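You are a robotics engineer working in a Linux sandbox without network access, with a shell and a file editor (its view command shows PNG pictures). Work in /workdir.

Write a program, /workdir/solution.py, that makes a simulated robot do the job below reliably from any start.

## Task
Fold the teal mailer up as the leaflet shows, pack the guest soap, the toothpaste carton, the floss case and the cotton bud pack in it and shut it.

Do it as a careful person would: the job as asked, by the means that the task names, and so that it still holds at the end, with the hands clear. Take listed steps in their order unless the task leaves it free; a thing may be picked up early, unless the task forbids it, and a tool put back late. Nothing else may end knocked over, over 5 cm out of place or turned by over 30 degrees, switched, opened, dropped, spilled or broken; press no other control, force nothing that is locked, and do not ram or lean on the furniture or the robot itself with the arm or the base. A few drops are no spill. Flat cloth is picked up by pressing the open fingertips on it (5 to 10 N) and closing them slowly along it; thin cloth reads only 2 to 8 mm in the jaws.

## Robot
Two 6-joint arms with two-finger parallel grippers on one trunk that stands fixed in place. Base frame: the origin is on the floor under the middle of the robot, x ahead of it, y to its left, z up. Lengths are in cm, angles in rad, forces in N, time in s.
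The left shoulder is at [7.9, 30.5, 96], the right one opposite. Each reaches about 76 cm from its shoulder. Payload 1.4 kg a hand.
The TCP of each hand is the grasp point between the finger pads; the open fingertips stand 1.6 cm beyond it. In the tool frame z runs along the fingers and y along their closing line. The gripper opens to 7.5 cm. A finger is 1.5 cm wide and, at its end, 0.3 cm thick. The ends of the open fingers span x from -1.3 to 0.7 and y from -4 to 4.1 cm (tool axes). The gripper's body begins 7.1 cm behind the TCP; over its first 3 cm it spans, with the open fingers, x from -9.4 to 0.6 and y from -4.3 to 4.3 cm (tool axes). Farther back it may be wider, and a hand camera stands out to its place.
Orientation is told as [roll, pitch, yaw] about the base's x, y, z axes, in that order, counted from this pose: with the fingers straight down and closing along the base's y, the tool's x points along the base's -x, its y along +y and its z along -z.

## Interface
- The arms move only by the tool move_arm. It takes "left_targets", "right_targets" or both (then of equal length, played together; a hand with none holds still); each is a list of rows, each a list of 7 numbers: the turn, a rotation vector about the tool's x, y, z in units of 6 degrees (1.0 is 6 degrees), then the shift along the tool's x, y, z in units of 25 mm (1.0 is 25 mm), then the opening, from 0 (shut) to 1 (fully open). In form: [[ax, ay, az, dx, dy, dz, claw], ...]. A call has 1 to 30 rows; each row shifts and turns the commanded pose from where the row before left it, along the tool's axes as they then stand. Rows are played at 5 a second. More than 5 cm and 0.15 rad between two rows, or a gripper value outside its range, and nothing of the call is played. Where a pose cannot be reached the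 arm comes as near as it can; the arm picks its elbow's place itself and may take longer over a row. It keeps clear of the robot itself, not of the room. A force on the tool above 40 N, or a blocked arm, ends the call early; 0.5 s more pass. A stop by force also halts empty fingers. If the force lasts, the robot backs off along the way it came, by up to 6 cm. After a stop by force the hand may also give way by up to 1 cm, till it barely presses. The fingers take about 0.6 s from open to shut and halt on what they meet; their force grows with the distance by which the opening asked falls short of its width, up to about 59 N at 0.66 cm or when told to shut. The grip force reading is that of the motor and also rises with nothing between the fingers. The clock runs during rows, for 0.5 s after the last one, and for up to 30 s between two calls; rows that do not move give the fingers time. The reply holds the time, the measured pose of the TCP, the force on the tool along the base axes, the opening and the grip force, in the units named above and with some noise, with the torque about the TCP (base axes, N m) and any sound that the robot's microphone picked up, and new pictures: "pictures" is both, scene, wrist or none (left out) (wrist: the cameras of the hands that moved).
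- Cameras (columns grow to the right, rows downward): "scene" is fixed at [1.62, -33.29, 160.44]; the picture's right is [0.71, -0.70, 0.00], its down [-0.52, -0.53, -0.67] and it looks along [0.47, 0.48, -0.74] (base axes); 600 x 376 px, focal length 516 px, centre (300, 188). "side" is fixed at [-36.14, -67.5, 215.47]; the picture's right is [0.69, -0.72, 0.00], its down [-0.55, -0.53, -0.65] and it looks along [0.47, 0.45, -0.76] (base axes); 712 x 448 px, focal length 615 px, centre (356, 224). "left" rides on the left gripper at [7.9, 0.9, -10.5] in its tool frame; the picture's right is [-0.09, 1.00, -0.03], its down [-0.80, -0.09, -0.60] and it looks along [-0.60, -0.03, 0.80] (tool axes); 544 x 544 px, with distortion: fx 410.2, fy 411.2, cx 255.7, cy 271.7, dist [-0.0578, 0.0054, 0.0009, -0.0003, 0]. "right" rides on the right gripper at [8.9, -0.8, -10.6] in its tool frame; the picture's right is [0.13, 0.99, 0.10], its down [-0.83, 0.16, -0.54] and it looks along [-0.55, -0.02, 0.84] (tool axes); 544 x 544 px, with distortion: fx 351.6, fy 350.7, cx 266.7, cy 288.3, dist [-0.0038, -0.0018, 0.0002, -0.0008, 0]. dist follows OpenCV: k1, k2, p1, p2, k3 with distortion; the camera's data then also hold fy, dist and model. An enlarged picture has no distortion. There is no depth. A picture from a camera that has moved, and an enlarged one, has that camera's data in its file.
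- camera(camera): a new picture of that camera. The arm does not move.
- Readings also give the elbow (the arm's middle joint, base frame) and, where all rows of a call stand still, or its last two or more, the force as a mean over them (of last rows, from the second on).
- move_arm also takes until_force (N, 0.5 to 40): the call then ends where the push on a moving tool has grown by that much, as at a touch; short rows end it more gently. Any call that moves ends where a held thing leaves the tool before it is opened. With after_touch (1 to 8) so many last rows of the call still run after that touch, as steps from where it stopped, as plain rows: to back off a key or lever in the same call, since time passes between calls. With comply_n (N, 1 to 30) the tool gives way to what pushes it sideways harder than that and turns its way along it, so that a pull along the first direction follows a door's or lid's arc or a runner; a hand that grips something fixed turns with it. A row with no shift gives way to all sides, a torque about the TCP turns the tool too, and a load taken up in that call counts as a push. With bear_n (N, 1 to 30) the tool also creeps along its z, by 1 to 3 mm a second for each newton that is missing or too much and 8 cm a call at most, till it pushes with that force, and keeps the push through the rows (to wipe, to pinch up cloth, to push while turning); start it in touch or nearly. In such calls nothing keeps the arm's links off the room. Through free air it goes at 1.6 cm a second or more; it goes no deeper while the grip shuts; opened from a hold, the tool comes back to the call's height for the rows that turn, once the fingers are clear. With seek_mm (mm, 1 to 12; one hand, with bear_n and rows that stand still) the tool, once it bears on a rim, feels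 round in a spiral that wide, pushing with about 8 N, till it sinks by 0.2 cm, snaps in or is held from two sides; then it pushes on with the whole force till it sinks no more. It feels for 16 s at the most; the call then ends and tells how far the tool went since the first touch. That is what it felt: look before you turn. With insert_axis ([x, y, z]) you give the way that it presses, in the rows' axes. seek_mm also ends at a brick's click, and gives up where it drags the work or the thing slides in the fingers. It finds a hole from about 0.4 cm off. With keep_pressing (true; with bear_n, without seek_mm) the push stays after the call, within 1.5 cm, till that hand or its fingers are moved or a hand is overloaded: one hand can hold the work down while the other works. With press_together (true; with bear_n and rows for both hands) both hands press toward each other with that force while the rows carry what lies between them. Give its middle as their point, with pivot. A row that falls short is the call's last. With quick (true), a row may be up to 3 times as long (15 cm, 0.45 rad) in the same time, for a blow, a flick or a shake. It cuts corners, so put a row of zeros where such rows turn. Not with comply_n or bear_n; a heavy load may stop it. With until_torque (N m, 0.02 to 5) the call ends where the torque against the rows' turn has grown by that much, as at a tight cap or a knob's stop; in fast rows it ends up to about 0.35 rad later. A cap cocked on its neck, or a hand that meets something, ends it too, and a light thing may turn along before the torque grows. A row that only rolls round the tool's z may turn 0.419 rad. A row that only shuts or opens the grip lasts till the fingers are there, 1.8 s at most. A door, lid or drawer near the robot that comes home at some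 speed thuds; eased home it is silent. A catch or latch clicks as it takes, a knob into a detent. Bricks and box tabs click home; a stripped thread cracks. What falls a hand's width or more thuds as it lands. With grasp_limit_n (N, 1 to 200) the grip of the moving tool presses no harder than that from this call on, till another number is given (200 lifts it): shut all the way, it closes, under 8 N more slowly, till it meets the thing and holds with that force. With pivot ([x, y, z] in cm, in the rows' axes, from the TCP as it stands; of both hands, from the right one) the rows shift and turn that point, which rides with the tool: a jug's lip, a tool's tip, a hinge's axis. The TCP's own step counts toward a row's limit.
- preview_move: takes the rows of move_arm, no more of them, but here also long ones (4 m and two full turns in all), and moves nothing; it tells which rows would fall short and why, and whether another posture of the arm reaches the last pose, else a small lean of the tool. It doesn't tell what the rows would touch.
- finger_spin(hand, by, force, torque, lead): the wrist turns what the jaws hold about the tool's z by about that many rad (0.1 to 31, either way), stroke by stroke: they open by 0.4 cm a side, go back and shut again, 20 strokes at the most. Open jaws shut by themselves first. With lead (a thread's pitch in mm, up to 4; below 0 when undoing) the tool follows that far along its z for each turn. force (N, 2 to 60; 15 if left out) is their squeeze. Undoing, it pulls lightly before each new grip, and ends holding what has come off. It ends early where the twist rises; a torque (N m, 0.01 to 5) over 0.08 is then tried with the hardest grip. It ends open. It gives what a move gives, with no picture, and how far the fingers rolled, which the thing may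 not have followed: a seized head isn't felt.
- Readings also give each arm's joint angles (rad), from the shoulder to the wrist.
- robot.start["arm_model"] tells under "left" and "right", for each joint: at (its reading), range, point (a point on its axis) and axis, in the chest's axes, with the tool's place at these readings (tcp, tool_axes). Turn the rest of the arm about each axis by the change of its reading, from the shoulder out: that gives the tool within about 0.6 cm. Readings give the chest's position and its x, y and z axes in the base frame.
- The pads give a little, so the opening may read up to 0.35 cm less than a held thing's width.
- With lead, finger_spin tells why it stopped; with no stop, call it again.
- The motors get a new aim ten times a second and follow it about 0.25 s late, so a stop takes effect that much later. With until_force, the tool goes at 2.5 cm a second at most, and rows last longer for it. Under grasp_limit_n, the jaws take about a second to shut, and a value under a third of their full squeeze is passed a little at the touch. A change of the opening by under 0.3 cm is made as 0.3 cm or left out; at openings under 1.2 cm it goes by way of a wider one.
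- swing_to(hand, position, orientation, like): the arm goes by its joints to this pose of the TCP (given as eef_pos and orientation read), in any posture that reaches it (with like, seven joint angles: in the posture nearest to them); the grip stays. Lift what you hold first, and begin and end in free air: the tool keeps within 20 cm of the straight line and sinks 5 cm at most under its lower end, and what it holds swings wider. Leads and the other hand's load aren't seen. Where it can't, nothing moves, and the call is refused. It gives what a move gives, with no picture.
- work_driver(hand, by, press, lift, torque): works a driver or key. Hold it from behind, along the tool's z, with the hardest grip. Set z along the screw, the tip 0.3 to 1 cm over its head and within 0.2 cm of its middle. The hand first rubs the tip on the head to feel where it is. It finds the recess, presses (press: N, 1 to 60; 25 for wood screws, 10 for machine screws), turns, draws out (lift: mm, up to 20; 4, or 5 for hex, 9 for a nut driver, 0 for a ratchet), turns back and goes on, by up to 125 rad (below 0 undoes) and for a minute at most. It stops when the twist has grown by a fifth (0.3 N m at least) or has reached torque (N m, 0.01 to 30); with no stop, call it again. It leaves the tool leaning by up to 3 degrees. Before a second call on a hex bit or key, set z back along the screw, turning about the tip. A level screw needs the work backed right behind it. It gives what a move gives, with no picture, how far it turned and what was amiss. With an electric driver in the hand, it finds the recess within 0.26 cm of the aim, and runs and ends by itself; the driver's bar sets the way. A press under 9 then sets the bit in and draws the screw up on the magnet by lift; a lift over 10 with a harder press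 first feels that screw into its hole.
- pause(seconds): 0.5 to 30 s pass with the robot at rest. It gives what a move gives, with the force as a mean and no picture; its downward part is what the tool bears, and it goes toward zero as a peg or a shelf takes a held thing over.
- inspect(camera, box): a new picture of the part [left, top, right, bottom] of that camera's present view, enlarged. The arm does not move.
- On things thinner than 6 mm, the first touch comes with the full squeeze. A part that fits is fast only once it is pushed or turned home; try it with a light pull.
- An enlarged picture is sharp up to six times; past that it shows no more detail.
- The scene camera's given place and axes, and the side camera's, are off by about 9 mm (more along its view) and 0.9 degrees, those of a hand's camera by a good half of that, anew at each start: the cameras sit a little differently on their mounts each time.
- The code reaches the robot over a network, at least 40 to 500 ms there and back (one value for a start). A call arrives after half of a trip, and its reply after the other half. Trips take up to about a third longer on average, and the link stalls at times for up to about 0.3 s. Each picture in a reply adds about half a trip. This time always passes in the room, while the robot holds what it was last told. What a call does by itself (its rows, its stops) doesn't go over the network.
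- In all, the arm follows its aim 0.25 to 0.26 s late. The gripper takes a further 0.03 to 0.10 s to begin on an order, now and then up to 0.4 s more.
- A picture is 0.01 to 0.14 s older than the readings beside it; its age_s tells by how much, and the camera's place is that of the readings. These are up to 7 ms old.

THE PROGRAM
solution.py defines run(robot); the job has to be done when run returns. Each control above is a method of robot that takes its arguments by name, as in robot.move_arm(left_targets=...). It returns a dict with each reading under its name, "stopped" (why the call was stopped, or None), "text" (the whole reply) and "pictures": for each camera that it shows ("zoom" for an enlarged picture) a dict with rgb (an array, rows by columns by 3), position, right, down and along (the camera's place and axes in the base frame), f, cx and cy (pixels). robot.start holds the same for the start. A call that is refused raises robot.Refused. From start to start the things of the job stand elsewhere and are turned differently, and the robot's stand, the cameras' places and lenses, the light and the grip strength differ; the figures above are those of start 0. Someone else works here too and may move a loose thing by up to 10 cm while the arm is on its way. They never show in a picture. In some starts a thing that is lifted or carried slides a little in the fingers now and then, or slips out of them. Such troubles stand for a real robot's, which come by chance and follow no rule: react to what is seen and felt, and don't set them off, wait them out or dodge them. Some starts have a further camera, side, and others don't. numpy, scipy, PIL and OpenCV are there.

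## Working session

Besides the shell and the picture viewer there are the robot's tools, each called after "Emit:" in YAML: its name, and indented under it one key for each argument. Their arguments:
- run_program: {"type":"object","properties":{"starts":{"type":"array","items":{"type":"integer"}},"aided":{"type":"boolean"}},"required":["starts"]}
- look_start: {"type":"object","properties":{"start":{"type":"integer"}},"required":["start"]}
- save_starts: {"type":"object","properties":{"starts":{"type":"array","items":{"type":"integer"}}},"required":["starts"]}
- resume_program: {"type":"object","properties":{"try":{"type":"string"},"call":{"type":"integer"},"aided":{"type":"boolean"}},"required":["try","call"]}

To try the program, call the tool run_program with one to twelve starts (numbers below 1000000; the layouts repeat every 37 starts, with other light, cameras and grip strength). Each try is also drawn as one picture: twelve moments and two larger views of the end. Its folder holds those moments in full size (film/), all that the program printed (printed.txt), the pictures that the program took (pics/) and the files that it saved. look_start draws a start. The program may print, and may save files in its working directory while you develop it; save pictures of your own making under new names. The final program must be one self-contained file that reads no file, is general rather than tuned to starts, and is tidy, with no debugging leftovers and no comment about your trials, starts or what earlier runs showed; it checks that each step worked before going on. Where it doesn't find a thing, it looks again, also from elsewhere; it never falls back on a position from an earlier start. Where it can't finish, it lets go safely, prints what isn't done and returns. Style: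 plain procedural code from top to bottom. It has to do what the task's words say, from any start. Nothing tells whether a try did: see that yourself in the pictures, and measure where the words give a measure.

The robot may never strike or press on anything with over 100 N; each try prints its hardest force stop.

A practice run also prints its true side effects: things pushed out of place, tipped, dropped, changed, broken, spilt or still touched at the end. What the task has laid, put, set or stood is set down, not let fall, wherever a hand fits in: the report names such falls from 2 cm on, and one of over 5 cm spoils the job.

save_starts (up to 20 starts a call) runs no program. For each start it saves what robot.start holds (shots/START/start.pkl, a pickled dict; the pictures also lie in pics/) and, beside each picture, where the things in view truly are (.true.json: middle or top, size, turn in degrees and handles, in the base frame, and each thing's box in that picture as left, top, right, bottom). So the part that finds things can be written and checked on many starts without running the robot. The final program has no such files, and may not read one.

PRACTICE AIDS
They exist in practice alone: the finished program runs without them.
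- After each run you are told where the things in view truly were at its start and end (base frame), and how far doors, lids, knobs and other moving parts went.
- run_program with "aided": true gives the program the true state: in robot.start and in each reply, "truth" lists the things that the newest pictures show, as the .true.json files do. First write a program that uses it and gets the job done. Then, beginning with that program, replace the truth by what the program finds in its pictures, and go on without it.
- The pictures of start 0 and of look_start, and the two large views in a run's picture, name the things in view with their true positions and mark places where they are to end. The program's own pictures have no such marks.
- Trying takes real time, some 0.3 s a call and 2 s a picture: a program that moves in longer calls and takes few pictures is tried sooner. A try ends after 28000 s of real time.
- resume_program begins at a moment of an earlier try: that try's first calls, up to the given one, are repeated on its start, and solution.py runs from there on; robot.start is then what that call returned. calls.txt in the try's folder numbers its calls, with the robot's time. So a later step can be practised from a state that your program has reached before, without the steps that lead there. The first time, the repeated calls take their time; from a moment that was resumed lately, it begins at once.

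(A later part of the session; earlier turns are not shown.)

```bash
cd /workdir && cat src/64_track.py src/66_things.py src/70_touch.py
```

```text
# ---------------------------------------------------------------- seeing how the mailer stands and is folded

def descendants(name):
    return [name] + [d for child, panel in PANELS.items() if panel.parent == name for d in descendants(child)]


def panel_edges():
    """Points on all cut edges and creases, and a raster of the flat blank that tells each place's panel."""
    rows, raster = [], np.full((480, 430), 255, np.uint8)
    for k, (name, panel) in enumerate(PANELS.items()):
        cv2.fillPoly(raster, [np.round((panel.outline + (24, 13)) * 10).astype(np.int32)[:, ::-1]], k)
        for p, n in zip(*border(panel.outline)):
            if not is_tab(p) and not any(o.parent == name and within(o.outline, p + 0.4 * n) for o in PANELS.values()):
                rows.append((p, n, k, panel.parent is not None and n @ panel.way < -0.99))
    points, out, panel, crease = map(np.array, zip(*rows))
    moves = {name: np.isin(panel, [list(PANELS).index(d) for d in descendants(name)]) for name in PANELS}
    return SimpleNamespace(points=points, out=out, panel=panel, crease=crease, moves=moves, raster=raster)


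EDGES = panel_edges()


def edges_in(view, box, angles, chosen=EDGES.moves["floor"]):
    """Those of some edge points that a view should show: their places, pixels, outward normals and weights."""
    poses, eye = np.array(list(panel_poses(box, angles).values())), view.camera[:3, 3]
    bent = np.abs([angles[name] for name in PANELS])[EDGES.panel] > 35
    index = np.flatnonzero(chosen & (bent | ~EDGES.crease))
    T = poses[EDGES.panel[index]]
    X = np.einsum("nij,nj->ni", T[:, :3, :3], EDGES.points[index]) + T[:, :3, 3]
    out = np.einsum("nij,nj->ni", T[:, :3, :3], EDGES.out[index])
    facing = np.sum((eye - X) * T[:, :3, 2], 1) / np.linalg.norm(eye - X, axis=1)
    X = X + HALF * np.sign(facing)[:, None] * (T[:, :3, 2] - EDGES.crease[index, None] * out)
    near, far = ((Y - poses[:, None, :3, 3]) @ poses[:, :3, :3] for Y in (X - 0.1 * out, eye))
    share = near[..., 2:] / (near[..., 2:] - far[..., 2:] + 1e-9)
    cell = np.clip((near + share * (far - near))[..., :2] * 10 + (240, 130), 0, (479, 429)).astype(int)
    covered = ((share[..., 0] > 0) & (share[..., 0] < 1) & (EDGES.raster[cell[..., 0], cell[..., 1]] == np.arange(len(poses))[:, None])).any(0)
    uv, normals = edge_normals(view.lens, view.camera, X, np.cross(T[:, :3, 2], out), out)
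    k = ~covered & (np.abs(facing) > 0.08) & ((X - eye) @ view.camera[:3, 2] > 4) & (sample(view.blocked, uv, 1.0) == 0)
    weight = np.minimum(1, np.abs(facing) / 0.3) * np.where(EDGES.crease[index], 0.5, 1)
    return SimpleNamespace(index=index[k], places=X[k], uv=uv[k], normals=normals[k], weight=weight[k])


def edge_evidence(view, edges, reach):
    """For each edge point, how far outward the best end of a teal face lies within some pixels, and how clear it is."""
    t = np.arange(-reach - 2.5, reach + 2.6)
    uv = edges.uv[:, None] + t[None, :, None] * edges.normals[:, None]
    teal, light, free = sample(view.teal, uv), sample(view.light, uv), sample(view.blocked, uv, 1.0) == 0
    steps = (np.maximum(0, teal[:, :-3] - teal[:, 3:]) / 0.3 + np.abs(light[:, :-3] - light[:, 3:]) / 0.2) * teal[:, :-3] * free[:, 3:]
    t, k = t[:-3] + 1.5, np.arange(len(uv))
    i = 1 + np.argmax((steps * (1 - 0.45 * (t / reach) ** 2))[:, 1:-1], 1)
    a, b, c = steps[k, i - 1], steps[k, i], steps[k, i + 1]
    return t[i] + np.clip(0.5 * (a - c) / np.minimum(a - 2 * b + c, -1e-6), -1, 1), np.tanh(b * b), teal[:, 0] + ~free[:, 0]


def agreement(views, box, angles, chosen, reach):
    """How well some edges agree with the views, and how many of their points these show."""
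    score = count = 0.0
    for view in views:
        edges = edges_in(view, box, angles, chosen)
        shift, clear, teal = edge_evidence(view, edges, reach)
        score += edges.weight @ (clear * (1 - 0.5 * (shift / reach) ** 2) - 0.3 - 0.7 * (teal < 0.3))
        count += edges.weight.sum()
    return score, count


def panel_hulls(box):
    return [apply(T, np.pad(PANELS[name].outline, ((0, 0), (0, 1)))) for name, T in panel_poses(box, S.angles).items()]


def search_place(views, distance, degrees):
    """The pose within some distance and turn at which the mailer's silhouette fits the teal in the views best."""
    steps = np.arange(-distance, distance + 0.1, 1.0)
    shifts, best = np.array([(a, b, 0) for a in steps for b in steps]), (-np.inf, None)
    votes = [cv2.GaussianBlur((2 * view.teal - 1) * (1 - view.blocked), (0, 0), 4) for view in views]
    for yaw in np.linspace(-degrees, degrees, 1 + 2 * math.ceil(degrees / 4)):
        box, scores = S.box @ pose(turn(UP, yaw)), -0.2 * np.linalg.norm(shifts, axis=1)
        hulls = panel_hulls(box)
        for view, vote in zip(views, votes):
            edges = edges_in(SimpleNamespace(lens=view.lens, camera=view.camera, blocked=0 * vote), box, S.angles)
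            k = np.flatnonzero(~hidden(cover(view.lens, view.camera, hulls, 0), edges.uv + 10 * edges.normals))[::2]
            uv = project(view.lens, view.camera, edges.places[k] + shifts[:, None])
            scores = scores + (sample(vote, uv - 8 * edges.normals[k]) - sample(vote, uv + 8 * edges.normals[k])).sum(1)
        best = max(best, (scores.max(), shifted(box, shifts[scores.argmax()])), key=lambda b: b[0])
    return best[1]


def search_angle(views, box, angles, name, spread, before):
    """The angle of a hinge that the views agree with best, given how far it may be from the expected one or from the one before."""
    def doubt(a):
        return min(4 * abs((a - S.angles[name]) / spread) ** 1.5, 6 + 4 * abs((a - before) / spread) ** 1.5)

    def merit(a):  # the lid may have turned on the back wall, so it counts only where it agrees
        trial, lid = angles | {name: a}, EDGES.moves["lid"] & (name == "back")
        beyond = max(0, agreement(views, box, trial, lid, 6)[0]) if lid.any() else 0
        return agreement(views, box, trial, EDGES.moves[name] & ~lid, 6)[0] + beyond - doubt(a)

    step = 3 if name in ("back", "lid") or "outer" in name else 5
    trials = [a for a in S.angles[name] + step * np.arange(-60, 61) if -50 < a < 175 and doubt(a) < 16]
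    return max(trials, key=merit)


def refine(views, box, angles, spreads, reaches):
    """Fit the mailer's pose, its hinges and small corrections of the cameras to the edges in the views."""
    names = list(PANELS)[1:]
    prior = np.concatenate([[2.0, 2.0, 6.0], [spreads[name] for name in names]] + [view.doubt for view in views]) ** -2.0
    total = np.zeros(len(prior))
    for reach in reaches:
        information, pull, poses = np.diag(prior), -prior * total, panel_poses(box, angles)
        for v, view in enumerate(views):
            edges = edges_in(view, box, angles)
            shift, clear, _ = edge_evidence(view, edges, reach)
            X, J = edges.places, np.zeros((len(shift), len(prior)))
            slope = np.array([np.sum((project(view.lens, view.camera, X + d) - edges.uv) * edges.normals, 1) for d in 0.01 * np.eye(3)]).T / 0.01
            J[:, :2], J[:, 2] = slope[:, :2], np.radians(np.cross(X - box[:3, 3], slope)[:, 2])
            for j, name in enumerate(names):
                centre, axis = apply(poses[name], PANELS[name].crease), poses[name][:3, :3] @ cross(PANELS[name].way, UP)
                J[:, 3 + j] = np.radians(np.cross(X - centre, slope) @ axis) * EDGES.moves[name][edges.index]
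            J[:, 19 + 6 * v:25 + 6 * v] = -np.c_[slope, np.cross(X - view.camera[:3, 3], slope)]
            weight = 0.1 * edges.weight * clear / (1 + (2.5 * shift / reach) ** 2)
            information, pull = information + J.T @ (J * weight[:, None]), pull + J.T @ (weight * shift)
        step = np.linalg.solve(information, pull)
        total += step
        box = upright(box[0, 3] + step[0], box[1, 3] + step[1], box[2, 3], yaw_of(box) + step[2])
        angles = angles | {name: angles[name] + d for name, d in zip(names, step[3:])}
        for view, d in zip(views, step[19:].reshape(-1, 6)):
            view.camera = pose(rot(d[3:]) @ view.camera[:3, :3], view.camera[:3, 3] + d[:3])
    return box, angles


def fit_mailer(views, box, folded):
    """The pose and the angles found from a guess of the pose, and how well they agree with the views."""
    views = [SimpleNamespace(**vars(view)) for view in views]
    spreads = {name: 40.0 if name in folded else 8.0 if name in S.loose else 0.7 for name in PANELS}
    angles = dict(S.angles)
    for reaches in ((12, 9, 6), (6, 4, 3, 3)):
        for name in PANELS:
            if spreads[name] > 1:
                angles[name] = search_angle(views, box, angles, name, spreads[name], folded.get(name, S.angles[name]))
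        box, angles = refine(views, box, angles, spreads, reaches)
    score, count = agreement(views, box, angles, EDGES.moves["floor"], 3)
    return score / (count + 20), box, angles


def interpret(views, folded, moved):
    fits = [fit_mailer(views, search_place(views, moved, 3 * moved) if moved else S.box, folded)]
    if fits[0][0] < 0.3:
        fits.append(fit_mailer(views, search_place(views, 12, 40), folded))
    return max(fits, key=lambda fit: fit[0])


def sight(name, wanted):
    """How much a camera would see of the mailer, above all of some panels."""
    lens, camera = camera_of(name)
    edges = edges_in(SimpleNamespace(lens=lens, camera=camera, blocked=robot_mask(name, lens, camera).astype(np.float32)), S.box, S.angles)
    return 0.1 * edges.weight.sum() + sum(min(30, edges.weight @ EDGES.moves[panel][edges.index]) for panel in wanted)


def mailer_view(name, margin=0.0):
    """A view of the mailer, with how far its camera may be from where it is reckoned to be."""
    corners = np.vstack(panel_hulls(S.box))
    centre = (corners.min(0) + corners.max(0)) / 2
    view = take_view(name, centre, np.linalg.norm(corners - centre, axis=1).max() + 2 + margin)
    view.doubt = np.repeat([0.12, 0.005] if name in HANDS else [0.3, 0.002], 3)
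    return view


def is_pinning(hand):
    return S.pin is not None and S.pin.hand == hand


def stand_over(hand, target, distance):
    """Bring a free hand to where its camera sees a place; tell whether there was such a pose."""
    for share in (1, 0.72):
        for facing, lean in ((0, None), (0, 20), (30, 15), (-30, 15), (0, 40), (70, 0), (-70, 0)):
            T = vantage(hand, target, share * distance, facing * S.arm[hand].side, lean)
            if fits(hand, T, 1.0, ROOMY):
                travel(hand, posture(hand, T)[0], rest=2)
                return True
    return False


def look(expected=None, moved=0, by=()):
    """See how the mailer stands and is folded. expected holds the angles that the hinges last worked on should have,
    moved tells how far it may have slid, and the hands named in by go to where they see it well."""
    folded = {name: S.angles[name] for name in expected or {}}
    S.angles |= expected or {}
    S.loose |= set(folded)
    wanted = list(folded) or ["floor"]
    centre = np.mean([hull.mean(0) for name, hull in zip(PANELS, panel_hulls(S.box)) if name in ("floor", "back", *wanted[:2])], 0)
    by = [hand for hand in by if stand_over(hand, centre, 40)]
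    sights = {name: sight(name, wanted) + 25 * (name in by) for name in usable_cameras() if not is_pinning(name)}
    order = sorted(sights, key=sights.get, reverse=True)
    views = [mailer_view(name, moved) for name in order[:3] if sights[name] >= 0.4 * sights[order[0]]]
    fit = interpret(views, folded, moved)
    for hand in HANDS:
        if fit[0] < 0.25 and hand not in by and not is_pinning(hand) and not S.held and stand_over(hand, centre, 45):
            views.append(mailer_view(hand))
            fit = interpret(views, folded, moved)
    if fit[0] < 0.15:
        raise Failed("the mailer is not seen as it should be")
    S.things |= {name: fit[1] @ inv(S.box) @ T for name, T in S.things.items() if S.latched and is_inside(name)}
    S.box, S.angles = fit[1:]


# ---------------------------------------------------------------- seeing the things and the free table

THINGS = {"guest soap": (6.6, 4.4, 2.0), "cotton bud pack": (7.8, 3.6, 1.8),
          "toothpaste carton": (9.6, 2.6, 2.0), "floss case": (4.2, 4.2, 1.7)}
MAP_CORNER, MAP_SIZE, MAP_CELL = np.array([10.0, -70.0]), (160, 280), 0.5
MAP_X, MAP_Y = MAP_CORNER[:, None, None] + MAP_CELL * np.indices(MAP_SIZE)


def mapped(view, image, height=0.0):
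    return top_view(view.lens, view.camera, image, S.table + height, MAP_CORNER, MAP_SIZE, MAP_CELL)


def on_map(image, places):
    return sample(image, ((places[..., :2] - MAP_CORNER) / MAP_CELL)[..., ::-1])


def footprints(hulls):
    mask = np.zeros(MAP_SIZE, np.uint8)
    for hull in hulls:
        cv2.fillConvexPoly(mask, cv2.convexHull(np.round((hull[:, 1::-1] - MAP_CORNER[::-1]) / MAP_CELL).astype(np.int32)), 1)
    return mask > 0


def depth_within(mask):
    return MAP_CELL * cv2.distanceTransform(mask.astype(np.uint8), cv2.DIST_L2, 5)


def corners_of(name, T, grow=0.0):
    """A thing's corners, the upper ones first; its frame lies in the middle of its underside."""
    length, breadth, height = THINGS[name]
    return apply(T, [(a * (length / 2 + grow), b * (breadth / 2 + grow), z) for z in (height, 0) for a in (1, -1) for b in (1, -1)])


def ground_light(view):
    """How brightly the table would show around each pixel, shadows included."""
    weight = np.float32(np.hypot(view.red, view.blue) < 0.06) + (view.teal > 0.9)
    weight *= 1 - view.blocked
    total, count = (cv2.blur(cv2.blur(image, (81, 81)), (81, 81)) for image in (weight * (view.light + 0.3 * view.teal), weight))
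    return total / (count + 0.01)


def likeness(view, name):
    """How much each pixel has a thing's colour, from -1 to 1."""
    red, blue = view.red, view.blue
    if name == "guest soap":
        like = np.minimum((red - 0.07) / 0.06, (blue - 0.07) / 0.06)
    elif name == "toothpaste carton":
        like = np.minimum((blue - 0.08 + 0.45 * red) / 0.07, (blue - red - 0.36) / 0.12)
    elif name == "cotton bud pack":
        like = np.minimum((np.clip(view.light, 0, 0.5) * 0.4 - blue - 0.25) / 0.12, (0.4 - red) / 0.1)
    else:
        grey = np.minimum((blue - red - 0.05) / 0.1, 0.6) + np.clip((view.light - ground_light(view) - 0.2) / 0.15, -1.6, 0.8)
        like = np.minimum(grey, np.minimum(0.17 - np.abs(red + 0.1), 0.4 - blue) / 0.05)
    return cv2.morphologyEx(np.clip(like, -1, 1), cv2.MORPH_CLOSE, np.ones((5, 5), np.uint8)) * (1 - view.blocked)


def colour_mean(view, image, corners):
    """Mean of an image over what a convex body covers."""
    uv = project(view.lens, view.camera, corners)
    hull = cv2.convexHull(np.float32(uv))
    low, high = (np.clip(v, 0, image.shape[::-1]).astype(int) for v in (uv.min(0) - 1, uv.max(0) + 2))
    if (high <= low).any() or apply(inv(view.camera), corners)[:, 2].min() < 3:
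        return 0.0
    mask = np.zeros((high - low)[::-1], np.uint8)
    cv2.fillConvexPoly(mask, np.round((hull - low) * 16).astype(np.int32), 1, shift=4)
    return (image[low[1]:high[1], low[0]:high[0]] * mask).sum() / max(1, mask.sum(), cv2.contourArea(hull))


def fit_thing(views, likes, name, place):
    """The pose near a place at which a thing covers its colour best, and how sure that is."""
    length, breadth, _ = THINGS[name]

    def corners(x, grow=0.0):
        return corners_of(name, upright(x[0], x[1], S.table, x[2]), grow)

    best = np.array([*place, 0.0])
    seen = [(view, like, np.maximum(like, 0), view.lens["f"] / np.linalg.norm(view.camera[:3, 3] - (*place, S.table)))
            for view, like in zip(views, likes) if colour_mean(view, 1 - view.blocked, corners(best)) > 0.3]
    seen = sorted(seen, key=lambda s: -s[3])[:3]

    def score(x):  # its sides may be too dark to show their colour
        return sum(weight * (colour_mean(view, like, corners(x)[:4]) + colour_mean(view, alike, corners(x))) / 2 for view, like, alike, weight in seen)

    for step in (0.8, 0.4, 0.2, 0.1, 0.05):
        turns = range(-80, 91, 10) if step > 0.3 else (-20 * step, 20 * step)
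        for _ in range(12):
            moves = [(0, 0, 0)] + [step * heading(best[2] + a) for a in (0, 90, 180, 270)] + [(0, 0, a) for a in turns]
            move = max(moves, key=lambda m: score(best + m))
            best = best + move
            if not any(move):
                break
    # Its colour must not go on beside it, as it does on larger things.
    beside = [best + (size + 1.2) * heading(best[2] + a) for a, size in zip((0, 90, 180, 270), (length, breadth) * 2)]
    spill = total = 1e-6
    for view, _, alike, weight in seen:
        outside = alike * ~cover(view.lens, view.camera, [corners(best, 1.0)], 0)
        spill += weight * sum(colour_mean(view, outside, corners(x)) for x in beside)
        total += weight * max(0.5, colour_mean(view, 1 - view.blocked, corners(best)))
    return (score(best) - spill) / total, upright(best[0], best[1], S.table, best[2])


def spot_thing(views, name, area):
    """The pose of a thing, or None; area tells for the map how likely it is to lie there."""
    likes = [likeness(view, name) for view in views]
    votes = sum(mapped(view, like, 1.5) for view, like in zip(views, likes)) / (0.3 + sum(mapped(view, 1 - view.blocked, 1.5) for view in views))
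    peaks = (cv2.GaussianBlur(votes, (0, 0), 2) - 1.5 * cv2.GaussianBlur(np.maximum(votes, 0), (0, 0), 8) + 0.5) * (area > 0)
    fitted = []
    while len(fitted) < 6 and peaks.max() > 0.2:
        place = np.array([MAP_X.flat[peaks.argmax()], MAP_Y.flat[peaks.argmax()]])
        sure, T = fit_thing(views, likes, name, place)
        fitted.append((sure * on_map(area, T[None, :3, 3])[0], T))
        peaks[distances_from(place) < 5] = 0
    sure, T = max(fitted, key=lambda fit: fit[0], default=(0, None))
    return T if sure > 0.2 else None


def distances_from(place):
    return np.hypot(MAP_X - place[0], MAP_Y - place[1])


def map_table(views):
    """Mark where the table's top is, as far as nothing foreign stands on it."""
    votes = sum(mapped(view, np.float32(np.where((np.hypot(view.red, view.blue) < 0.085) & (view.light > -0.7), 1, -0.5) * (1 - view.blocked))) for view in views)
    bare = cv2.morphologyEx(np.uint8(cv2.GaussianBlur(votes, (0, 0), 1) > 0.1), cv2.MORPH_OPEN, np.ones((7, 7), np.uint8))
    middle = (np.abs(MAP_X - 46) < 10) & (np.abs(MAP_Y) < 40)
    blank = (depth_within(~footprints(panel_hulls(S.box))) < 1.5) & (MAP_X > 33)
    top = cv2.morphologyEx(np.uint8(bare | middle | blank), cv2.MORPH_CLOSE, np.ones((23, 23), np.uint8))
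    labels = cv2.connectedComponents(top)[1]
    S.top = labels == labels[middle][0]


def hide_behind_walls(view, place):
    """Mark in a view those panels that stand between its camera and a place."""
    line = [view.camera[:3, 3], place + UP]
    walls = [hull for hull, T in zip(panel_hulls(S.box), panel_poses(S.box, S.angles).values()) if apply(inv(T), line)[:, 2].prod() < 0]
    view.blocked[cover(view.lens, view.camera, walls, 2)] = 1


def search_area():
    return (depth_within(~S.top) < 6) * (np.abs(MAP_Y) < 63) * np.interp(MAP_X, (18, 22, 71, 79), (0, 1, 1, 0))


def find_things(names):
    """Look over the whole table for some things, if need be again from elsewhere."""
    for distance, places in ((44, ((28, 16), (29, 38), (48, 46), (62, 18))), (32, ((28, 50), (30, 26), (44, 52), (62, 44), (46, 26), (68, 10)))):
        views = [take_view(name) for name in usable_cameras()[2:]]
        for hand in HANDS:
            set_grip(hand, 1.0)
            views += [take_view(hand) for x, y in places if stand_over(hand, np.array([x, y * S.arm[hand].side, S.table]), distance)]
            park(hand)
        if not S.things:
            map_table(views)
        found = {name: spot_thing(views, name, search_area()) for name in names}
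        S.things |= {name: T for name, T in found.items() if T is not None}
        names = [name for name, T in found.items() if T is None]
        if not names:
            return
    raise Failed(f"the {names[0]} is not to be seen")


# ---------------------------------------------------------------- working on the mailer with a fingertip

CREASE_MOMENT = 1.0  # N cm that a centimetre of crease resists with


def at(x, y, z):
    """The point at x, y of the mailer's frame and z above the table."""
    return apply(S.box, (x, y, z - HALF))


def stance(side, facing, lean=0.0, toward=0.0):
    """A tool's axes, with the headings counted in the mailer's frame; mirrored for side -1."""
    return S.box[:3, :3] @ tool((0, 0, 0), 90 + side * (facing - 90), lean, 90 + side * (toward - 90))[:3, :3]


def flat_on(hand, place, push, lean):
    """A tool's axes with the flat of its fingers toward a push, leaning into it."""
    toward = bearing_of(push)
    return tool(place, toward + 90 * np.sign(wrap(bearing_of(place - S.arm[hand].points[0]) - toward)), lean, toward)[:3, :3]


def tip_of(hand, point=TIP):
    return apply(where(hand), point)


def hinge_of(name, along=0.0, **angles):
    """A place on a panel's crease and the directions about it, with some hinges at other angles than now."""
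    panel = PANELS[name]
    parent, axis = panel_poses(S.box, S.angles | angles)[panel.parent], np.abs(cross(UP, panel.way))
    return SimpleNamespace(centre=apply(parent, panel.crease + along * axis), flat=parent[:3, :3] @ panel.way, normal=parent[:3, 2],
                           length=((panel.outline - panel.crease[:2]) @ panel.way[:2]).max(),
                           moment=CREASE_MOMENT * np.ptp(panel.outline @ axis[:2]))


def outward(hinge, angle):
    return math.cos(math.radians(angle)) * hinge.flat + math.sin(math.radians(angle)) * hinge.normal


def spot(hinge, angle, radius, inside=-0.35):
    return hinge.centre + radius * outward(hinge, angle) + inside * outward(hinge, angle + 90)


def polar(hinge, place):
    a, b = (place - hinge.centre) @ hinge.flat, (place - hinge.centre) @ hinge.normal
    return math.hypot(a, b), (math.degrees(math.atan2(b, a)) + 90) % 360 - 90


def swung(hinge, angle):
    return pose(p=hinge.centre) @ pose(turn(cross(hinge.flat, hinge.normal), angle)) @ pose(p=-hinge.centre)


def sprung(angle):
    """The angle at which a crease comes to rest after it was folded so far."""
    return max(0.0, 0.58 * (angle - 13))


def span(begin, end, step=12.0):
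    return np.linspace(begin, end, 1 + max(1, math.ceil(abs(end - begin) / step)))[1:]


def pin(hand, axes, place, force):
    """Hold the mailer down with shut fingertips, in a stance and at a place in its frame."""
    for _ in range(3):
        if is_pinning(hand) and np.linalg.norm((tip_of(hand) - at(*place))[:2]) < 2.5:
            return
        unpin()
        park(other(hand))
        T = placed(stance(*axes), at(*place))
        reach(hand, shifted(T, UP), 0.0)
        go(hand, T, bearing_on(hand, T, -force * UP), pace=0.8)
        S.pin = SimpleNamespace(hand=hand, pose=T, force=force)
        look()


def braced(push):
    """The aim of the pinning hand that takes its share of a sideways push."""
    return bearing_on(S.pin.hand, S.pin.pose, -S.pin.force * UP - 0.5 * push * (1, 1, 0))


def unpin():
    if S.pin:
        hand, force, T, S.pin = S.pin.hand, S.pin.force, where(S.pin.hand), None
        if force:
            go(hand, bearing_on(hand, T, -0.6 * force * UP), bearing_on(hand, T, -4 * UP), shifted(T, 1.5 * UP), pace=3.5)
            withdraw(hand, 5)
        else:
            let_go(hand, 0.35)


def prise(hand, hinge, length, push, top, creases=1):
    """Press a pad against a flat panel's edge, lift it by friction and turn it on to the angle top; tell how far it came."""
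    R = flat_on(hand, spot(hinge, 0, length), -hinge.flat, 11)
    pad = np.array([TIP[0], 2.3 * np.sign(R[:, 1] @ hinge.flat), TIP[2]])

    def aim(place, force):
        return bearing_on(hand, placed(R, place, pad), force, pad)

    edge = spot(hinge, 0, length, -HALF)
    reach(hand, placed(R, edge + 1.3 * hinge.flat + UP, pad), 0.6, 3)
    go(hand, aim(edge + 1.3 * hinge.flat, -3 * UP), aim(edge, -3 * UP - 3 * hinge.flat), pace=0.4, rest=1)
    length = min(length + 0.3, polar(hinge, tip_of(hand, pad))[0])
    follow({hand: [aim(spot(hinge, 0, length, -HALF), -3 * UP - push * hinge.flat)], S.pin.hand: [braced(-push * hinge.flat)]}, pace=0.6)
    angle, extra, held = 0.0, 0.0, True
    for _ in range(30):
        step = 4 if angle < 20 else 7
        lift = hinge.moment / length * np.interp(angle / creases, (0, 13, 25), (0.6, 1.35, 1.1))
        press = min(push, 3 + lift / math.tan(math.radians(max(1, angle - 12))))
        go(hand, aim(spot(hinge, angle + step, length, 0), (lift + extra) * outward(hinge, angle + 90) - press * outward(hinge, angle + step / 2)), pace=0.06 * step)
        before, (radius, angle) = angle, polar(hinge, tip_of(hand, pad))
        held = radius > 0.9 * length - 0.6 and angle < before + 25
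        extra += np.clip(0.15 * (step - 0.5 - (angle - before)), -0.8, 0.6) * 6 / length
        if angle > top or not held:
            break
    lowered = [aim(spot(hinge, a, length, 0), -outward(hinge, a)) for a in span(angle, 0.4 * angle)] if held else []
    follow({hand: lowered + [placed(R, spot(hinge, 0.4 * angle, length, 0) + 1.5 * hinge.flat + UP, pad)],
            S.pin.hand: [braced(0 * UP)]}, pace=0.8)
    withdraw(hand, 3)
    return angle if held else before


def pushing(hand, hinge, R, angle, radius, share, inside=-0.35, steep=0.0):
    """The aim of a fingertip that bears on a panel's outer face with a share of what its crease resists with."""
    place = spot(hinge, angle, radius, inside)
    r, a = polar(hinge, place)
    return bearing_on(hand, placed(R, place), share * hinge.moment / r * (outward(hinge, a + 90) - steep * outward(hinge, a)))


def pushed_angle(hand, hinge, inside=-0.35):
    radius, angle = polar(hinge, tip_of(hand))
    return angle - math.degrees(math.asin(np.clip(inside / radius, -1, 1)))


def slip_under(hand, hinge, R, angle, length):
    """Slide the shut fingertips under a panel's raised edge."""
    height = max(0.0, (length - 2) * math.sin(math.radians(angle)) - 1.0)
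    edge, down = length * math.cos(math.radians(angle)), 2.5 * (height == 0) * UP
    reach(hand, placed(R, spot(hinge, 0, edge + 1.4, height + 1)), 0.0, 2)
    go(hand, *[bearing_on(hand, placed(R, spot(hinge, 0, r, height)), -down) for r in (edge + 1.4, edge - 1.6)], pace=0.5)


def press_on(hand, hinge, R, goal, radius, share, most, seconds):
    """Bear harder on a panel until it has come to an angle, and keep it there while the crease sets."""
    for _ in range(24):
        now = pushed_angle(hand, hinge)
        if seconds <= 0 or polar(hinge, tip_of(hand))[0] < 0.6 * radius:
            break
        if now > goal + 1.5 or now < goal - 1.5 and share < most:
            share = min(most, share + np.sign(goal - now) * np.clip(0.06 * abs(goal - now), 0.25, 0.6))
            go(hand, pushing(hand, hinge, R, np.clip(now, goal - 12, goal), radius, share, steep=0.25), pace=0.7, rest=1)
        if now > goal - 1.5 or share >= most:
            call("pause", seconds=2)
            seconds -= 2.5
```

```bash
cd /workdir && cat src/72_handle.py src/80_walls.py
```

```text
# ---------------------------------------------------------------- handling the things

GENTLE = 8  # N of grip on a light carton


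def thing_gap(balls, name):
    """How far the nearest of some balls is from a thing."""
    size = np.array(THINGS[name])
    beside = np.abs(apply(inv(S.things[name]), balls[:, :3]) - size * UP / 2) - size / 2
    return (np.linalg.norm(np.maximum(beside, 0), axis=1) - balls[:, 3]).min()


def opening_for(hand, name, T):
    """The widest useful opening with which a hand can come to a pose over a thing, or None."""
    if not fits(hand, T @ pose(p=(0, 0, -6))) or not fits(hand, shifted(T, 2 * UP)) or not fits(hand, T):
        return None
    q = posture(hand, T)[0]
    for slack in (2.6, 1.8, 1.1):
        opening = (THINGS[name][1] + slack) / 7.5
        balls = arm_balls(hand, q, opening)
        if (not S.latched or gaps(hand, q, opening)[0] > 0.1) and all(thing_gap(balls, n) > 0.1 * slack for n in S.things if n != name):
            return opening
    return None


def grip_on(name, lean, tilt=0, share=0.0):
    """A tool pose in a thing's frame that takes it across its breadth, by a share of its length behind its middle."""
    length, breadth, _ = THINGS[name]
    place = (-share * length, 0, 0.45 + 0.6 * breadth * abs(math.sin(math.radians(tilt))))
    return placed(turn((1, 0, 0), tilt) @ tool(place, 0, lean, 0)[:3, :3], place)


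def face_grip(hand, name, grip):
    """Turn a thing's frame to that of its like sides from which a hand can take it with a grip; tell whether there is one."""
    T, bearing = S.things[name], from_shoulder(hand, S.things[name][:3, 3])[1]
    for angle in sorted(range(0, 360, symmetry(name)), key=lambda a: abs(wrap(yaw_of(T) + a - bearing))):
        if opening_for(hand, name, T @ upright(0, 0, 0, angle) @ grip):
            S.things[name] = T @ upright(0, 0, 0, angle)
            return True
    return False


def symmetry(name):
    return 90 if THINGS[name][0] == THINGS[name][1] else 180


def sight_thing(hand, name):
    """Look at a thing from close by; tell whether it still lies where it was."""
    before, view = S.things[name], take_view(hand)
    hide_behind_walls(view, before[:3, 3])
    T = spot_thing([view], name, search_area() * np.interp(distances_from(before[:3, 3]), (3, 13, 15), (1, 0.6, 0)))
    if T is None:
        withdraw(hand, 6)
        find_things([name])
        return False
    turned = math.remainder(yaw_of(T) - yaw_of(before), symmetry(name))
    S.things[name] = upright(*T[:3, 3], yaw_of(before) + turned)
    return np.linalg.norm(T[:3, 3] - before[:3, 3]) < 1.0 and abs(turned) < 12


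def find_again(name):
    hand = nearest_hands(name)[0]
    park(other(hand))
    set_grip(hand, 1.0, grasp_limit_n=200)
    stand_over(hand, S.things[name][:3, 3], 32)
    sight_thing(hand, name)


def pick(hand, name, grip):
    """Take a thing with a grip; tell whether the hand has it."""
    opening = opening_for(hand, name, S.things[name] @ grip)
    park(other(hand))
    reach(hand, S.things[name] @ grip @ pose(p=(0, 0, -5.5)), opening, 0)
    if not sight_thing(hand, name) or not fits(hand, S.things[name] @ grip):
        return False
    T = S.things[name] @ grip
    go(hand, T @ pose(p=(0, 0, -4)), T, pace=1.0, rest=1)
    settle(hand, T, 0.3, 1)
    set_grip(hand, 0.0, grasp_limit_n=GENTLE)
    if min(abs(width(hand) + 0.1 - size) for size in THINGS[name][1:]) > 0.5:
        let_go(hand, opening, 7)
        sight_thing(hand, name)
        return False
    seat = inv(where(hand)) @ S.things[name]
    grip = inv(pose(inv(grip)[:3, :3], seat[:3, 3] * (1, 0, 1) + inv(grip)[:3, 3] * (0, 1, 0)))
    S.held = SimpleNamespace(hand=hand, name=name, grip=grip, width=width(hand))
    return True


def still_held():
    return width(S.held.hand) > S.held.width - 0.7


def bring(*poses, pace=1.5):
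    """Move the held thing through some poses, and check that it is still in the fingers."""
    go(S.held.hand, *[T @ S.held.grip for T in poses], pace=pace, rest=1)
    if not still_held():
        raise Failed(f"the {S.held.name} has slipped from the fingers")


def within_reach(hand, T):
    """A tool pose, moved toward the middle of the hand's range as far as is needed."""
    radius, bearing = from_shoulder(hand, T[:3, 3])
    return next((P for P in (shifted(T, d * heading(bearing)) for d in np.linspace(0, 30 - radius, 20)) if posture(hand, P)[1] > 0.04), T)


def carry_to(goal):
    """Lift the held thing a little and carry it level to a pose."""
    hand, grip = S.held.hand, S.held.grip
    way = [true_pose(S.arm[hand], q) @ inv(grip) for q in np.linspace(S.arm[hand].aim_joints, posture(hand, goal @ grip)[0], 7)]
    way = [within_reach(hand, upright(*T[:2, 3], goal[2, 3], yaw_of(T)) @ grip) @ inv(grip) for T in way]
    bring(way[0], pace=1.0)
    bring(*way[1:], pace=2.5)


def note_release():
    T = where(S.held.hand) @ inv(S.held.grip)
    S.things[S.held.name], S.held = upright(*T[:2, 3], S.table, yaw_of(T)), None


def release(slack):
    hand, opening = S.held.hand, (S.held.width + 0.1 + slack) / 7.5
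    note_release()
    set_grip(hand, opening)
    withdraw(hand, 7)


def lay_down(goal, height=3.5):
    carry_to(shifted(goal, height * UP))
    bring(shifted(goal, -0.1 * UP), pace=0.8)
    release(2.0)


def put_back():
    """Lay a thing that is still in the fingers where it was taken from."""
    try:
        if S.held:
            set_grip(S.held.hand, 0.0)
            if still_held():
                lay_down(S.things[S.held.name], 9 if S.latched else 3.5)
    finally:
        if S.held:
            note_release()


def drag(hand, name, shift, hooked=False):
    """Slide a thing with the shut fingertips, pressed on it or hooked behind it; tell whether the hand could get there."""
    size, T, way = np.array(THINGS[name]), S.things[name], unit(shift)
    edge = (size / 2 / (np.abs(way @ T[:3, :3]) + 1e-6)).min()
    height, force = (0.6, way) if hooked else (size[2], 2 * way - 3.5 * UP)
    for behind in (edge + 2.4, edge + 1.4) if hooked else (edge - 0.8, 0, -0.6):
        place = T[:3, 3] - behind * way + height * UP
        radius, bearing = from_shoulder(hand, place)
        for leaning, facing in product(((np.interp(radius, (40, 68), (0, 50)), bearing), (20, 0), (30, 0)), (0, 90, -90)):
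            path = [tool(p, bearing + facing, *leaning) for p in (place, place + shift)]
            if all(fits(hand, P, 0.0, (0 if S.latched else -9, 3, -9, -99, 1.2)) for P in path + [shifted(path[0], 2.5 * UP)]):
                reach(hand, shifted(path[0], 2.5 * UP), 0.0, 3)
                go(hand, bearing_on(hand, path[0], force * UP), bearing_on(hand, path[1], force), pace=0.6, rest=1)
                go(hand, shifted(path[1], 2.5 * UP - hooked * way), pace=1)
                withdraw(hand, 5)
                unpin()
                S.things[name] = shifted(T, shift)
                find_again(name)
                return True
    return False


def draw_nearer(hand, name):
    """Slide a thing that cannot be gripped toward a hand's side of the table."""
    T = S.things[name]
    goal = unit((44, 33 * S.arm[hand].side, S.table) - T[:3, 3])
    square, lengthwise = (max((heading(yaw_of(T) + a) for a in angles), key=goal.dot) for angles in ((0, 90, 180, 270), (-30, 0, 30, 150, 180, 210)))
    park(other(hand))
    if not drag(hand, name, 8 * square, hooked=True) and not drag(hand, name, 7 * lengthwise):
        raise Failed(f"the {name} is out of reach")


def nearest_hands(name):
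    return sorted(HANDS, key=lambda hand: from_shoulder(hand, S.things[name][:3, 3])[0])


def free_spot(hand, name, grip):
    """A pose beside the working area at which a hand can lay a thing down."""
    side = S.arm[hand].side
    taken = footprints(panel_hulls(S.box) + [corners_of(n, T, 1.5) for n, T in S.things.items() if n != name])
    room, spots = depth_within(S.top & ~taken), []
    for x in range(32, 58, 2):
        for y in range(41, 58, 2):
            T = upright(x, y * side, S.table, 0)
            clear = on_map(room, np.vstack([corners_of(name, T), T[:3, 3]])).min()
            spots.append((min(clear, 3.5) - 0.04 * y - 0.02 * abs(x - 43), T))
    for _, T in sorted(spots, key=lambda s: -s[0])[:25]:
        if on_map(room, corners_of(name, T)).min() > 1 and fits(hand, T @ grip) and fits(hand, shifted(T, 4 * UP) @ grip):
            return T
    return None


def set_aside(name):
    """Lay a thing down beside the working area, where it is easy to take again; a way that failed twice is tried last."""
    ways = [(name, hand, lean, tilt, share) for tilt in (0, 9, -9) for hand in nearest_hands(name) for share in (0, 0.22) for lean in (20, 0, 35, 47, -20)]
    for way in sorted(ways, key=lambda way: S.tried.count(way) // 2):
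        hand, grip = way[1], grip_on(name, *way[2:])
        goal = free_spot(hand, name, grip) if face_grip(hand, name, grip) else None
        if goal is not None:
            S.tried.append(way)
            if pick(hand, name, grip):
                lay_down(goal)
                sight_thing(hand, name)
            return
    draw_nearer(nearest_hands(name)[0], name)


def is_aside(name):
    return np.abs(corners_of(name, S.things[name])[:, 1]).min() > 37.5


# ---------------------------------------------------------------- pushing the flat blank into place

WORK_X = 41.0  # how far ahead of the robot the mailer's floor is worked on
BLANK_MIDDLE = 5j  # its centre of friction; places on the table are complex numbers here
FRICTION_RADIUS = 15.0


def blank_pushes():
    """Pushes square to the blank's edge: their place and way, and the shift and turn that they give, in thirds."""
    place, out = BLANK[:, 0] + 1j * BLANK[:, 1], BLANK_OUT[:, 0] + 1j * BLANK_OUT[:, 1]
    beside = (place[None] - place[:, None]) / out[:, None]
    straight = np.all([(np.abs(beside - side) < 0.35).any(1) for side in (1.2j, -1.2j)], 0) & (np.abs(beside - 1.6).min(1) > 1.2)
    k, length = (grid.ravel() for grid in np.meshgrid(np.flatnonzero(straight)[::3], (1.5, 3, 5, 8, 12, 17, 23)))
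    lever = (np.conj(place[k] - BLANK_MIDDLE) * -out[k]).imag + 1e-6
    pivot = BLANK_MIDDLE - 1j * out[k] * FRICTION_RADIUS ** 2 / lever
    turns = np.exp(1j * np.outer(np.sign(lever) * length / np.abs(place[k] - pivot), np.linspace(0, 1, 4)))
    return SimpleNamespace(place=place[k], way=-out[k], turns=turns, shifts=pivot[:, None] * (1 - turns))


PUSHES = blank_pushes()


def misplacement(origin, turned):
    """How far a blank is from lying across the robot, either way round; 0 if near enough."""
    way = np.sign(turned.real)
    miss = origin - WORK_X + 7j * way
    return np.hypot(np.maximum(np.abs(miss.real) - 0.7, 0), np.maximum(np.abs(miss.imag) - 1.5, 0)) + 20 * np.maximum(np.abs(np.angle(way * turned)) - 0.04, 0)


def blank_place():
    return np.array([S.box[0, 3] + 1j * S.box[1, 3]]), np.array([S.box[0, 0] + 1j * S.box[1, 0]])


def plan_pushes():
    """The pushes with which good series of pushes begin, the best first."""
    def at_places(image, z):
        return on_map(image, np.stack([z.real, z.imag], -1))

    things = footprints([corners_of(name, T) for name, T in S.things.items()])
    room, standing = depth_within((S.top | (MAP_X < 56)) & (MAP_X > 13) & ~things), depth_within(S.top & ~things & (MAP_X > 29) & (MAP_X < 67))
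    rim = (BLANK[:, 0] + 1j * BLANK[:, 1])[::5]
    origin, turned = blank_place()
    need, first, best = min(1.5, at_places(room, origin + turned * rim).min()), None, {}
    for depth in range(5):
        origins, turns = origin[:, None, None] + turned[:, None, None] * PUSHES.shifts, turned[:, None, None] * PUSHES.turns
        finger = origins + turns * (PUSHES.place - PUSHES.way)[:, None]
        cost = misplacement(origins[..., -1], turns[..., -1]) + 999 * (at_places(standing, finger).min(-1) < 2)
        i, k = np.unravel_index(np.argsort(cost, None)[:2500], cost.shape)
        good = (at_places(room, origins[i, k, :, None] + turns[i, k, :, None] * rim).min((1, 2)) >= need) & (cost[i, k] < 999)
        i, k = i[good][:150], k[good][:150]
        origin, turned, first = origins[i, k, -1], turns[i, k, -1], k if first is None else first[i]
        for push, total in zip(first, cost[i, k] + 1.5 * depth):
            best[push] = min(best.get(push, np.inf), total)
    now = blank_place()
    return sorted(best, key=lambda k: best[k] + 0.15 * misplacement(now[0] + now[1] * PUSHES.shifts[k, -1], now[1] * PUSHES.turns[k, -1])[0])


def wedging(hand, T, way):
    """How much of the table's drag on sliding fingertips turns into pressing them down."""
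    dragged, borne = (apply(bearing_on(hand, T, force), TIP)[2] - apply(T, TIP)[2] for force in (way, UP))
    return dragged / borne


def push_along(hand, path, ways):
    """Slide the shut fingertips on the table through some poses, pushing along some ways."""
    down = min(2.5, 1.5 / (apply(bearing_on(hand, path[0], UP), TIP)[2] - S.table)) * UP
    reach(hand, shifted(path[0], 2.5 * UP), 0.0, 2)
    go(hand, bearing_on(hand, path[0], -down), pace=0.8, rest=1)
    path = [shifted(T, np.clip(tip_of(hand)[2] - S.table, -1, 2) * share * UP) for T, share in zip(path, (1, 1, 0.9, 0.8, 0.7))]
    go(hand, *[bearing_on(hand, T, 1.5 * way - down) for T, way in zip(path[1:], ways[1:])], pace=0.8, rest=1)
    for _ in range(3):
        short = (apply(path[-1], TIP) - tip_of(hand)) @ ways[-1]
        if short > 0.6:
            with suppress(Failed):
                go(hand, shifted(aimed(hand), min(short, 2) * ways[-1]), pace=0.6, rest=1)
    go(hand, shifted(where(hand), 0.5 * UP - 0.7 * ways[-1]), shifted(where(hand), 4 * UP), pace=1.2)


def push_blank():
    """Give the blank one push at its edge, if possible not where a push was in vain."""
    origin, turned = blank_place()
    plans = plan_pushes()
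    fresh = [k for k in plans if all(worked or abs(PUSHES.place[k] - PUSHES.place[j]) > 6 for j, worked in S.pushes[-4:])]
    for k, wedge in [(k, 0.25) for k in fresh[:40]] + [(k, 0.45) for k in fresh + plans]:
        origins, turns = origin + turned * PUSHES.shifts[k], turned * PUSHES.turns[k]
        ways, places = turns * PUSHES.way[k], origins + turns * (PUSHES.place[k] - 0.25 * PUSHES.way[k])
        ways, places = (np.c_[z.real, z.imag, np.full(5, height)]
                        for z, height in ((np.r_[ways[0], ways], 0), (np.r_[places[0] - 1.3 * ways[0], places], S.table)))
        for hand in sorted(HANDS, key=lambda h: from_shoulder(h, places[2])[0]):
            quarter = 90 * np.sign(wrap(from_shoulder(hand, places[2])[1] - bearing_of(ways[2])))
            path = [tool(place, bearing_of(way) + quarter, np.interp(radius, (42, 68), (0, 47)), bearing)
                    for place, way in zip(places, ways) for radius, bearing in [from_shoulder(hand, place)]]
            if all(fits(hand, T, 0.0) and fits(hand, shifted(T, 4 * UP), 0.0) and wedging(hand, T, way) < wedge for T, way in zip(path, ways)):
                S.pushes.append((k, False))
                push_along(hand, path, ways)
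                before, S.box = S.box, upright(origins[-1].real, origins[-1].imag, S.box[2, 3], np.angle(turns[-1], deg=True))
                look(moved=7, by=[hand])
                S.pushes[-1] = k, np.linalg.norm(apply(S.box @ inv(before), places[1]) - places[1]) > 0.4 * np.linalg.norm(places[4] - places[1])
                park(hand)
                return
    raise Failed("the flat mailer cannot be pushed into place")


def lies_straight():
    return misplacement(*blank_place())[0] < 0.8 + 0.25 * max(0, len(S.pushes) - 4)


# ---------------------------------------------------------------- the front and back walls
# The blank lies across the robot for these steps, with one hand on either end of it.

def ends():
    """The hands at the blank's front and at its back, and the side of it that is nearer to the robot."""
    return ("left", "right", 1) if S.box[0, 0] < 0 else ("right", "left", -1)


def lift_edge(hand, name, along):
    for attempt in range(5):
        if S.angles[name] > 5.5:
            return
        hinge = hinge_of(name, along)
        S.angles[name] = max(S.angles[name], sprung(prise(hand, hinge, hinge.length, 14 + attempt, 30)))
        S.loose.add(name)
        look()
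    raise Failed(f"the {name}'s edge does not come up")


def raise_front_edge():
    front, back, near = ends()
    pin(back, (near, 210, 40, -90), (3 * near, 1, 0.45), 23)
    lift_edge(front, "front", 4 * near)


def crease_flap():
    """Bend the flap up, which gives a hold for raising the back."""
    front, back, near = ends()
    pin(front, (near, 150, 42, 90), (2 * near, 15, 0.45), 23)
    lift_edge(back, "flap", 2 * near)
    hinge, angle = hinge_of("flap", 2 * near), S.angles["flap"]
    R = flat_on(back, spot(hinge, 0, 4), -hinge.flat, 48)
    slip_under(back, hinge, R, angle, hinge.length)
    go(back, *[pushing(back, hinge, R, a, 4.1, 1.1) for a in span(angle, 132)], pace=0.7, rest=1)
    press_on(back, hinge, R, 134, 4.1, 1.1, 4, 2)
    go(back, *[pushing(back, hinge, R, a, 4.1, 0) for a in span(130, 50)], pace=1.2)
    withdraw(back, 4)
    look({"flap": 74}, by=[back])


def swing_lid_up():
    front, back, near = ends()
    pin(front, (near, 180, 32, 90), (3 * near, -2.5, 0.45), 20)
    hinge, root = hinge_of("back", 3 * near), hinge_of("flap", 3 * near)
    slope = polar(hinge, root.centre)[1]
    if slope < 7:
        T = placed(flat_on(back, root.centre, -hinge.flat, 90 - S.angles["flap"] - slope), spot(root, S.angles["flap"], 2.0, 0))
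        way = [swung(hinge, a) @ swung(root, -0.35 * a) @ T for a in np.linspace(0, 40, 6)]
        reach(back, T, 0.4)
        set_grip(back, 0.0, grasp_limit_n=20)
        go(back, *way, pace=1.5, rest=2)
        go(back, *way[-2:1:-1], pace=1.5)
        let_go(back)
        look({"back": 14, "lid": -3})
    else:
        R = flat_on(back, spot(hinge, 0, 18), -hinge.flat, 45)
        reach(back, placed(R, spot(hinge, slope - 6, 19.5, 0)), 0.0, 2)
        go(back, placed(R, spot(hinge, max(1, slope - 9), 16, 0)), pace=1)
        go(back, *[pushing(back, hinge, R, a, 16, 1.1) for a in span(slope, 108)], pace=1.5, rest=1)
        go(back, *[pushing(back, hinge, R, a, 16, 0) for a in span(104, 42)], pace=2.5)
        withdraw(back)
        look({"back": 46}, by=[back])


def fold_back():
    front, back, near = ends()
    pin(front, (near, 180, 32, 90), (3 * near, -2.5, 0.45), 20)
    hinge, angle = hinge_of("back", 3 * near), S.angles["back"]

    def axes(a):
        return flat_on(back, spot(hinge, 0, 6), -hinge.flat, np.interp(a, (55, 100), (68, 45)))

    reach(back, placed(axes(angle), spot(hinge, angle, 11, -3.5)), 0.0, 0)
    go(back, placed(axes(angle), spot(hinge, angle, 4.9, -0.8)), pace=1.5)
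    go(back, *[pushing(back, hinge, axes(a), a, 4.9, np.interp(a, (angle, 95, 110), (0.3, 1.2, 2.4))) for a in span(angle, 136)], pace=0.7, rest=1)
    press_on(back, hinge, axes(136), 149, 4.8, 2.4, 6, 25)
    go(back, *[pushing(back, hinge, axes(136), a, 4.9, 0) for a in span(140, 70)], pace=1.2)
    withdraw(back)
    look({"back": 87, "lid": -20, "left back ear": -20, "right back ear": -20}, by=[back])


def fold_front():
    front, back, near = ends()
    pin(back, (near, 175, 20, 190), (4 * near, 1.7, 0.45), 23)
    hinge, angle = hinge_of("front", 2.5 * near), S.angles["front"]
    R = flat_on(front, spot(hinge, 0, 4), -hinge.flat, 48)
    slip_under(front, hinge, R, angle, hinge.length)
    go(front, *[pushing(front, hinge, R, a, 4.7, 1.1) for a in span(angle, 136)], pace=0.7, rest=1)
    press_on(front, hinge, R, 149, 4.7, 1.1, 5, 25)
    go(front, *[pushing(front, hinge, R, a, 4.7, 0) for a in span(140, 70)], pace=1.2)
    withdraw(front)
    look({"front": 86, "left front ear": -8, "right front ear": -8}, by=[front])


def work_pose():
    return upright(WORK_X, 0, S.box[2, 3], -90)


def faces_robot():
    miss = inv(work_pose()) @ S.box
    return abs(yaw_of(miss)) < 6 and np.linalg.norm(miss[:2, 3]) < 2


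def turn_box():
    """Take the mailer by its flap and slide it toward the pose in which it faces the robot."""
    park(*HANDS)
    look()
    hinge, angle, options = hinge_of("flap"), S.angles["flap"], []
    for hand in HANDS:
        for sign in (1, -1):
            z, y = -outward(hinge, angle), sign * outward(hinge, angle + 90)
            grip = inv(S.box) @ placed(np.c_[cross(y, z), y, z], spot(hinge, angle, 2.8, 0))
            if fits(hand, S.box @ grip @ pose(p=(0, 0, -5)), 0.5):
                q, way = posture(hand, S.box @ grip)[0], []
                for t in np.linspace(0, 1, 11):
                    q, room = solve(S.arm[hand], blend(S.box, work_pose(), t) @ grip, q)
                    if room < 0.15 or body_gap(hand, q, 0) < 1:
                        break
                    way.append(blend(S.box, work_pose(), t))
                options.append((way, hand, grip))
    way, hand, grip = max(options, key=lambda option: len(option[0]), default=([], None, None))
    if len(way) < 2:
        raise Failed("the flap is out of reach")
    reach(hand, S.box @ grip, 0.5)
    set_grip(hand, 0.0, grasp_limit_n=20)
    go(hand, *[shifted(T @ grip, 0.6 * UP) for T in way], way[-1] @ grip, pace=1.2, rest=2)
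    S.box = way[-1]
    let_go(hand, 0.5, 5)
    look(moved=5, by=[hand])
```

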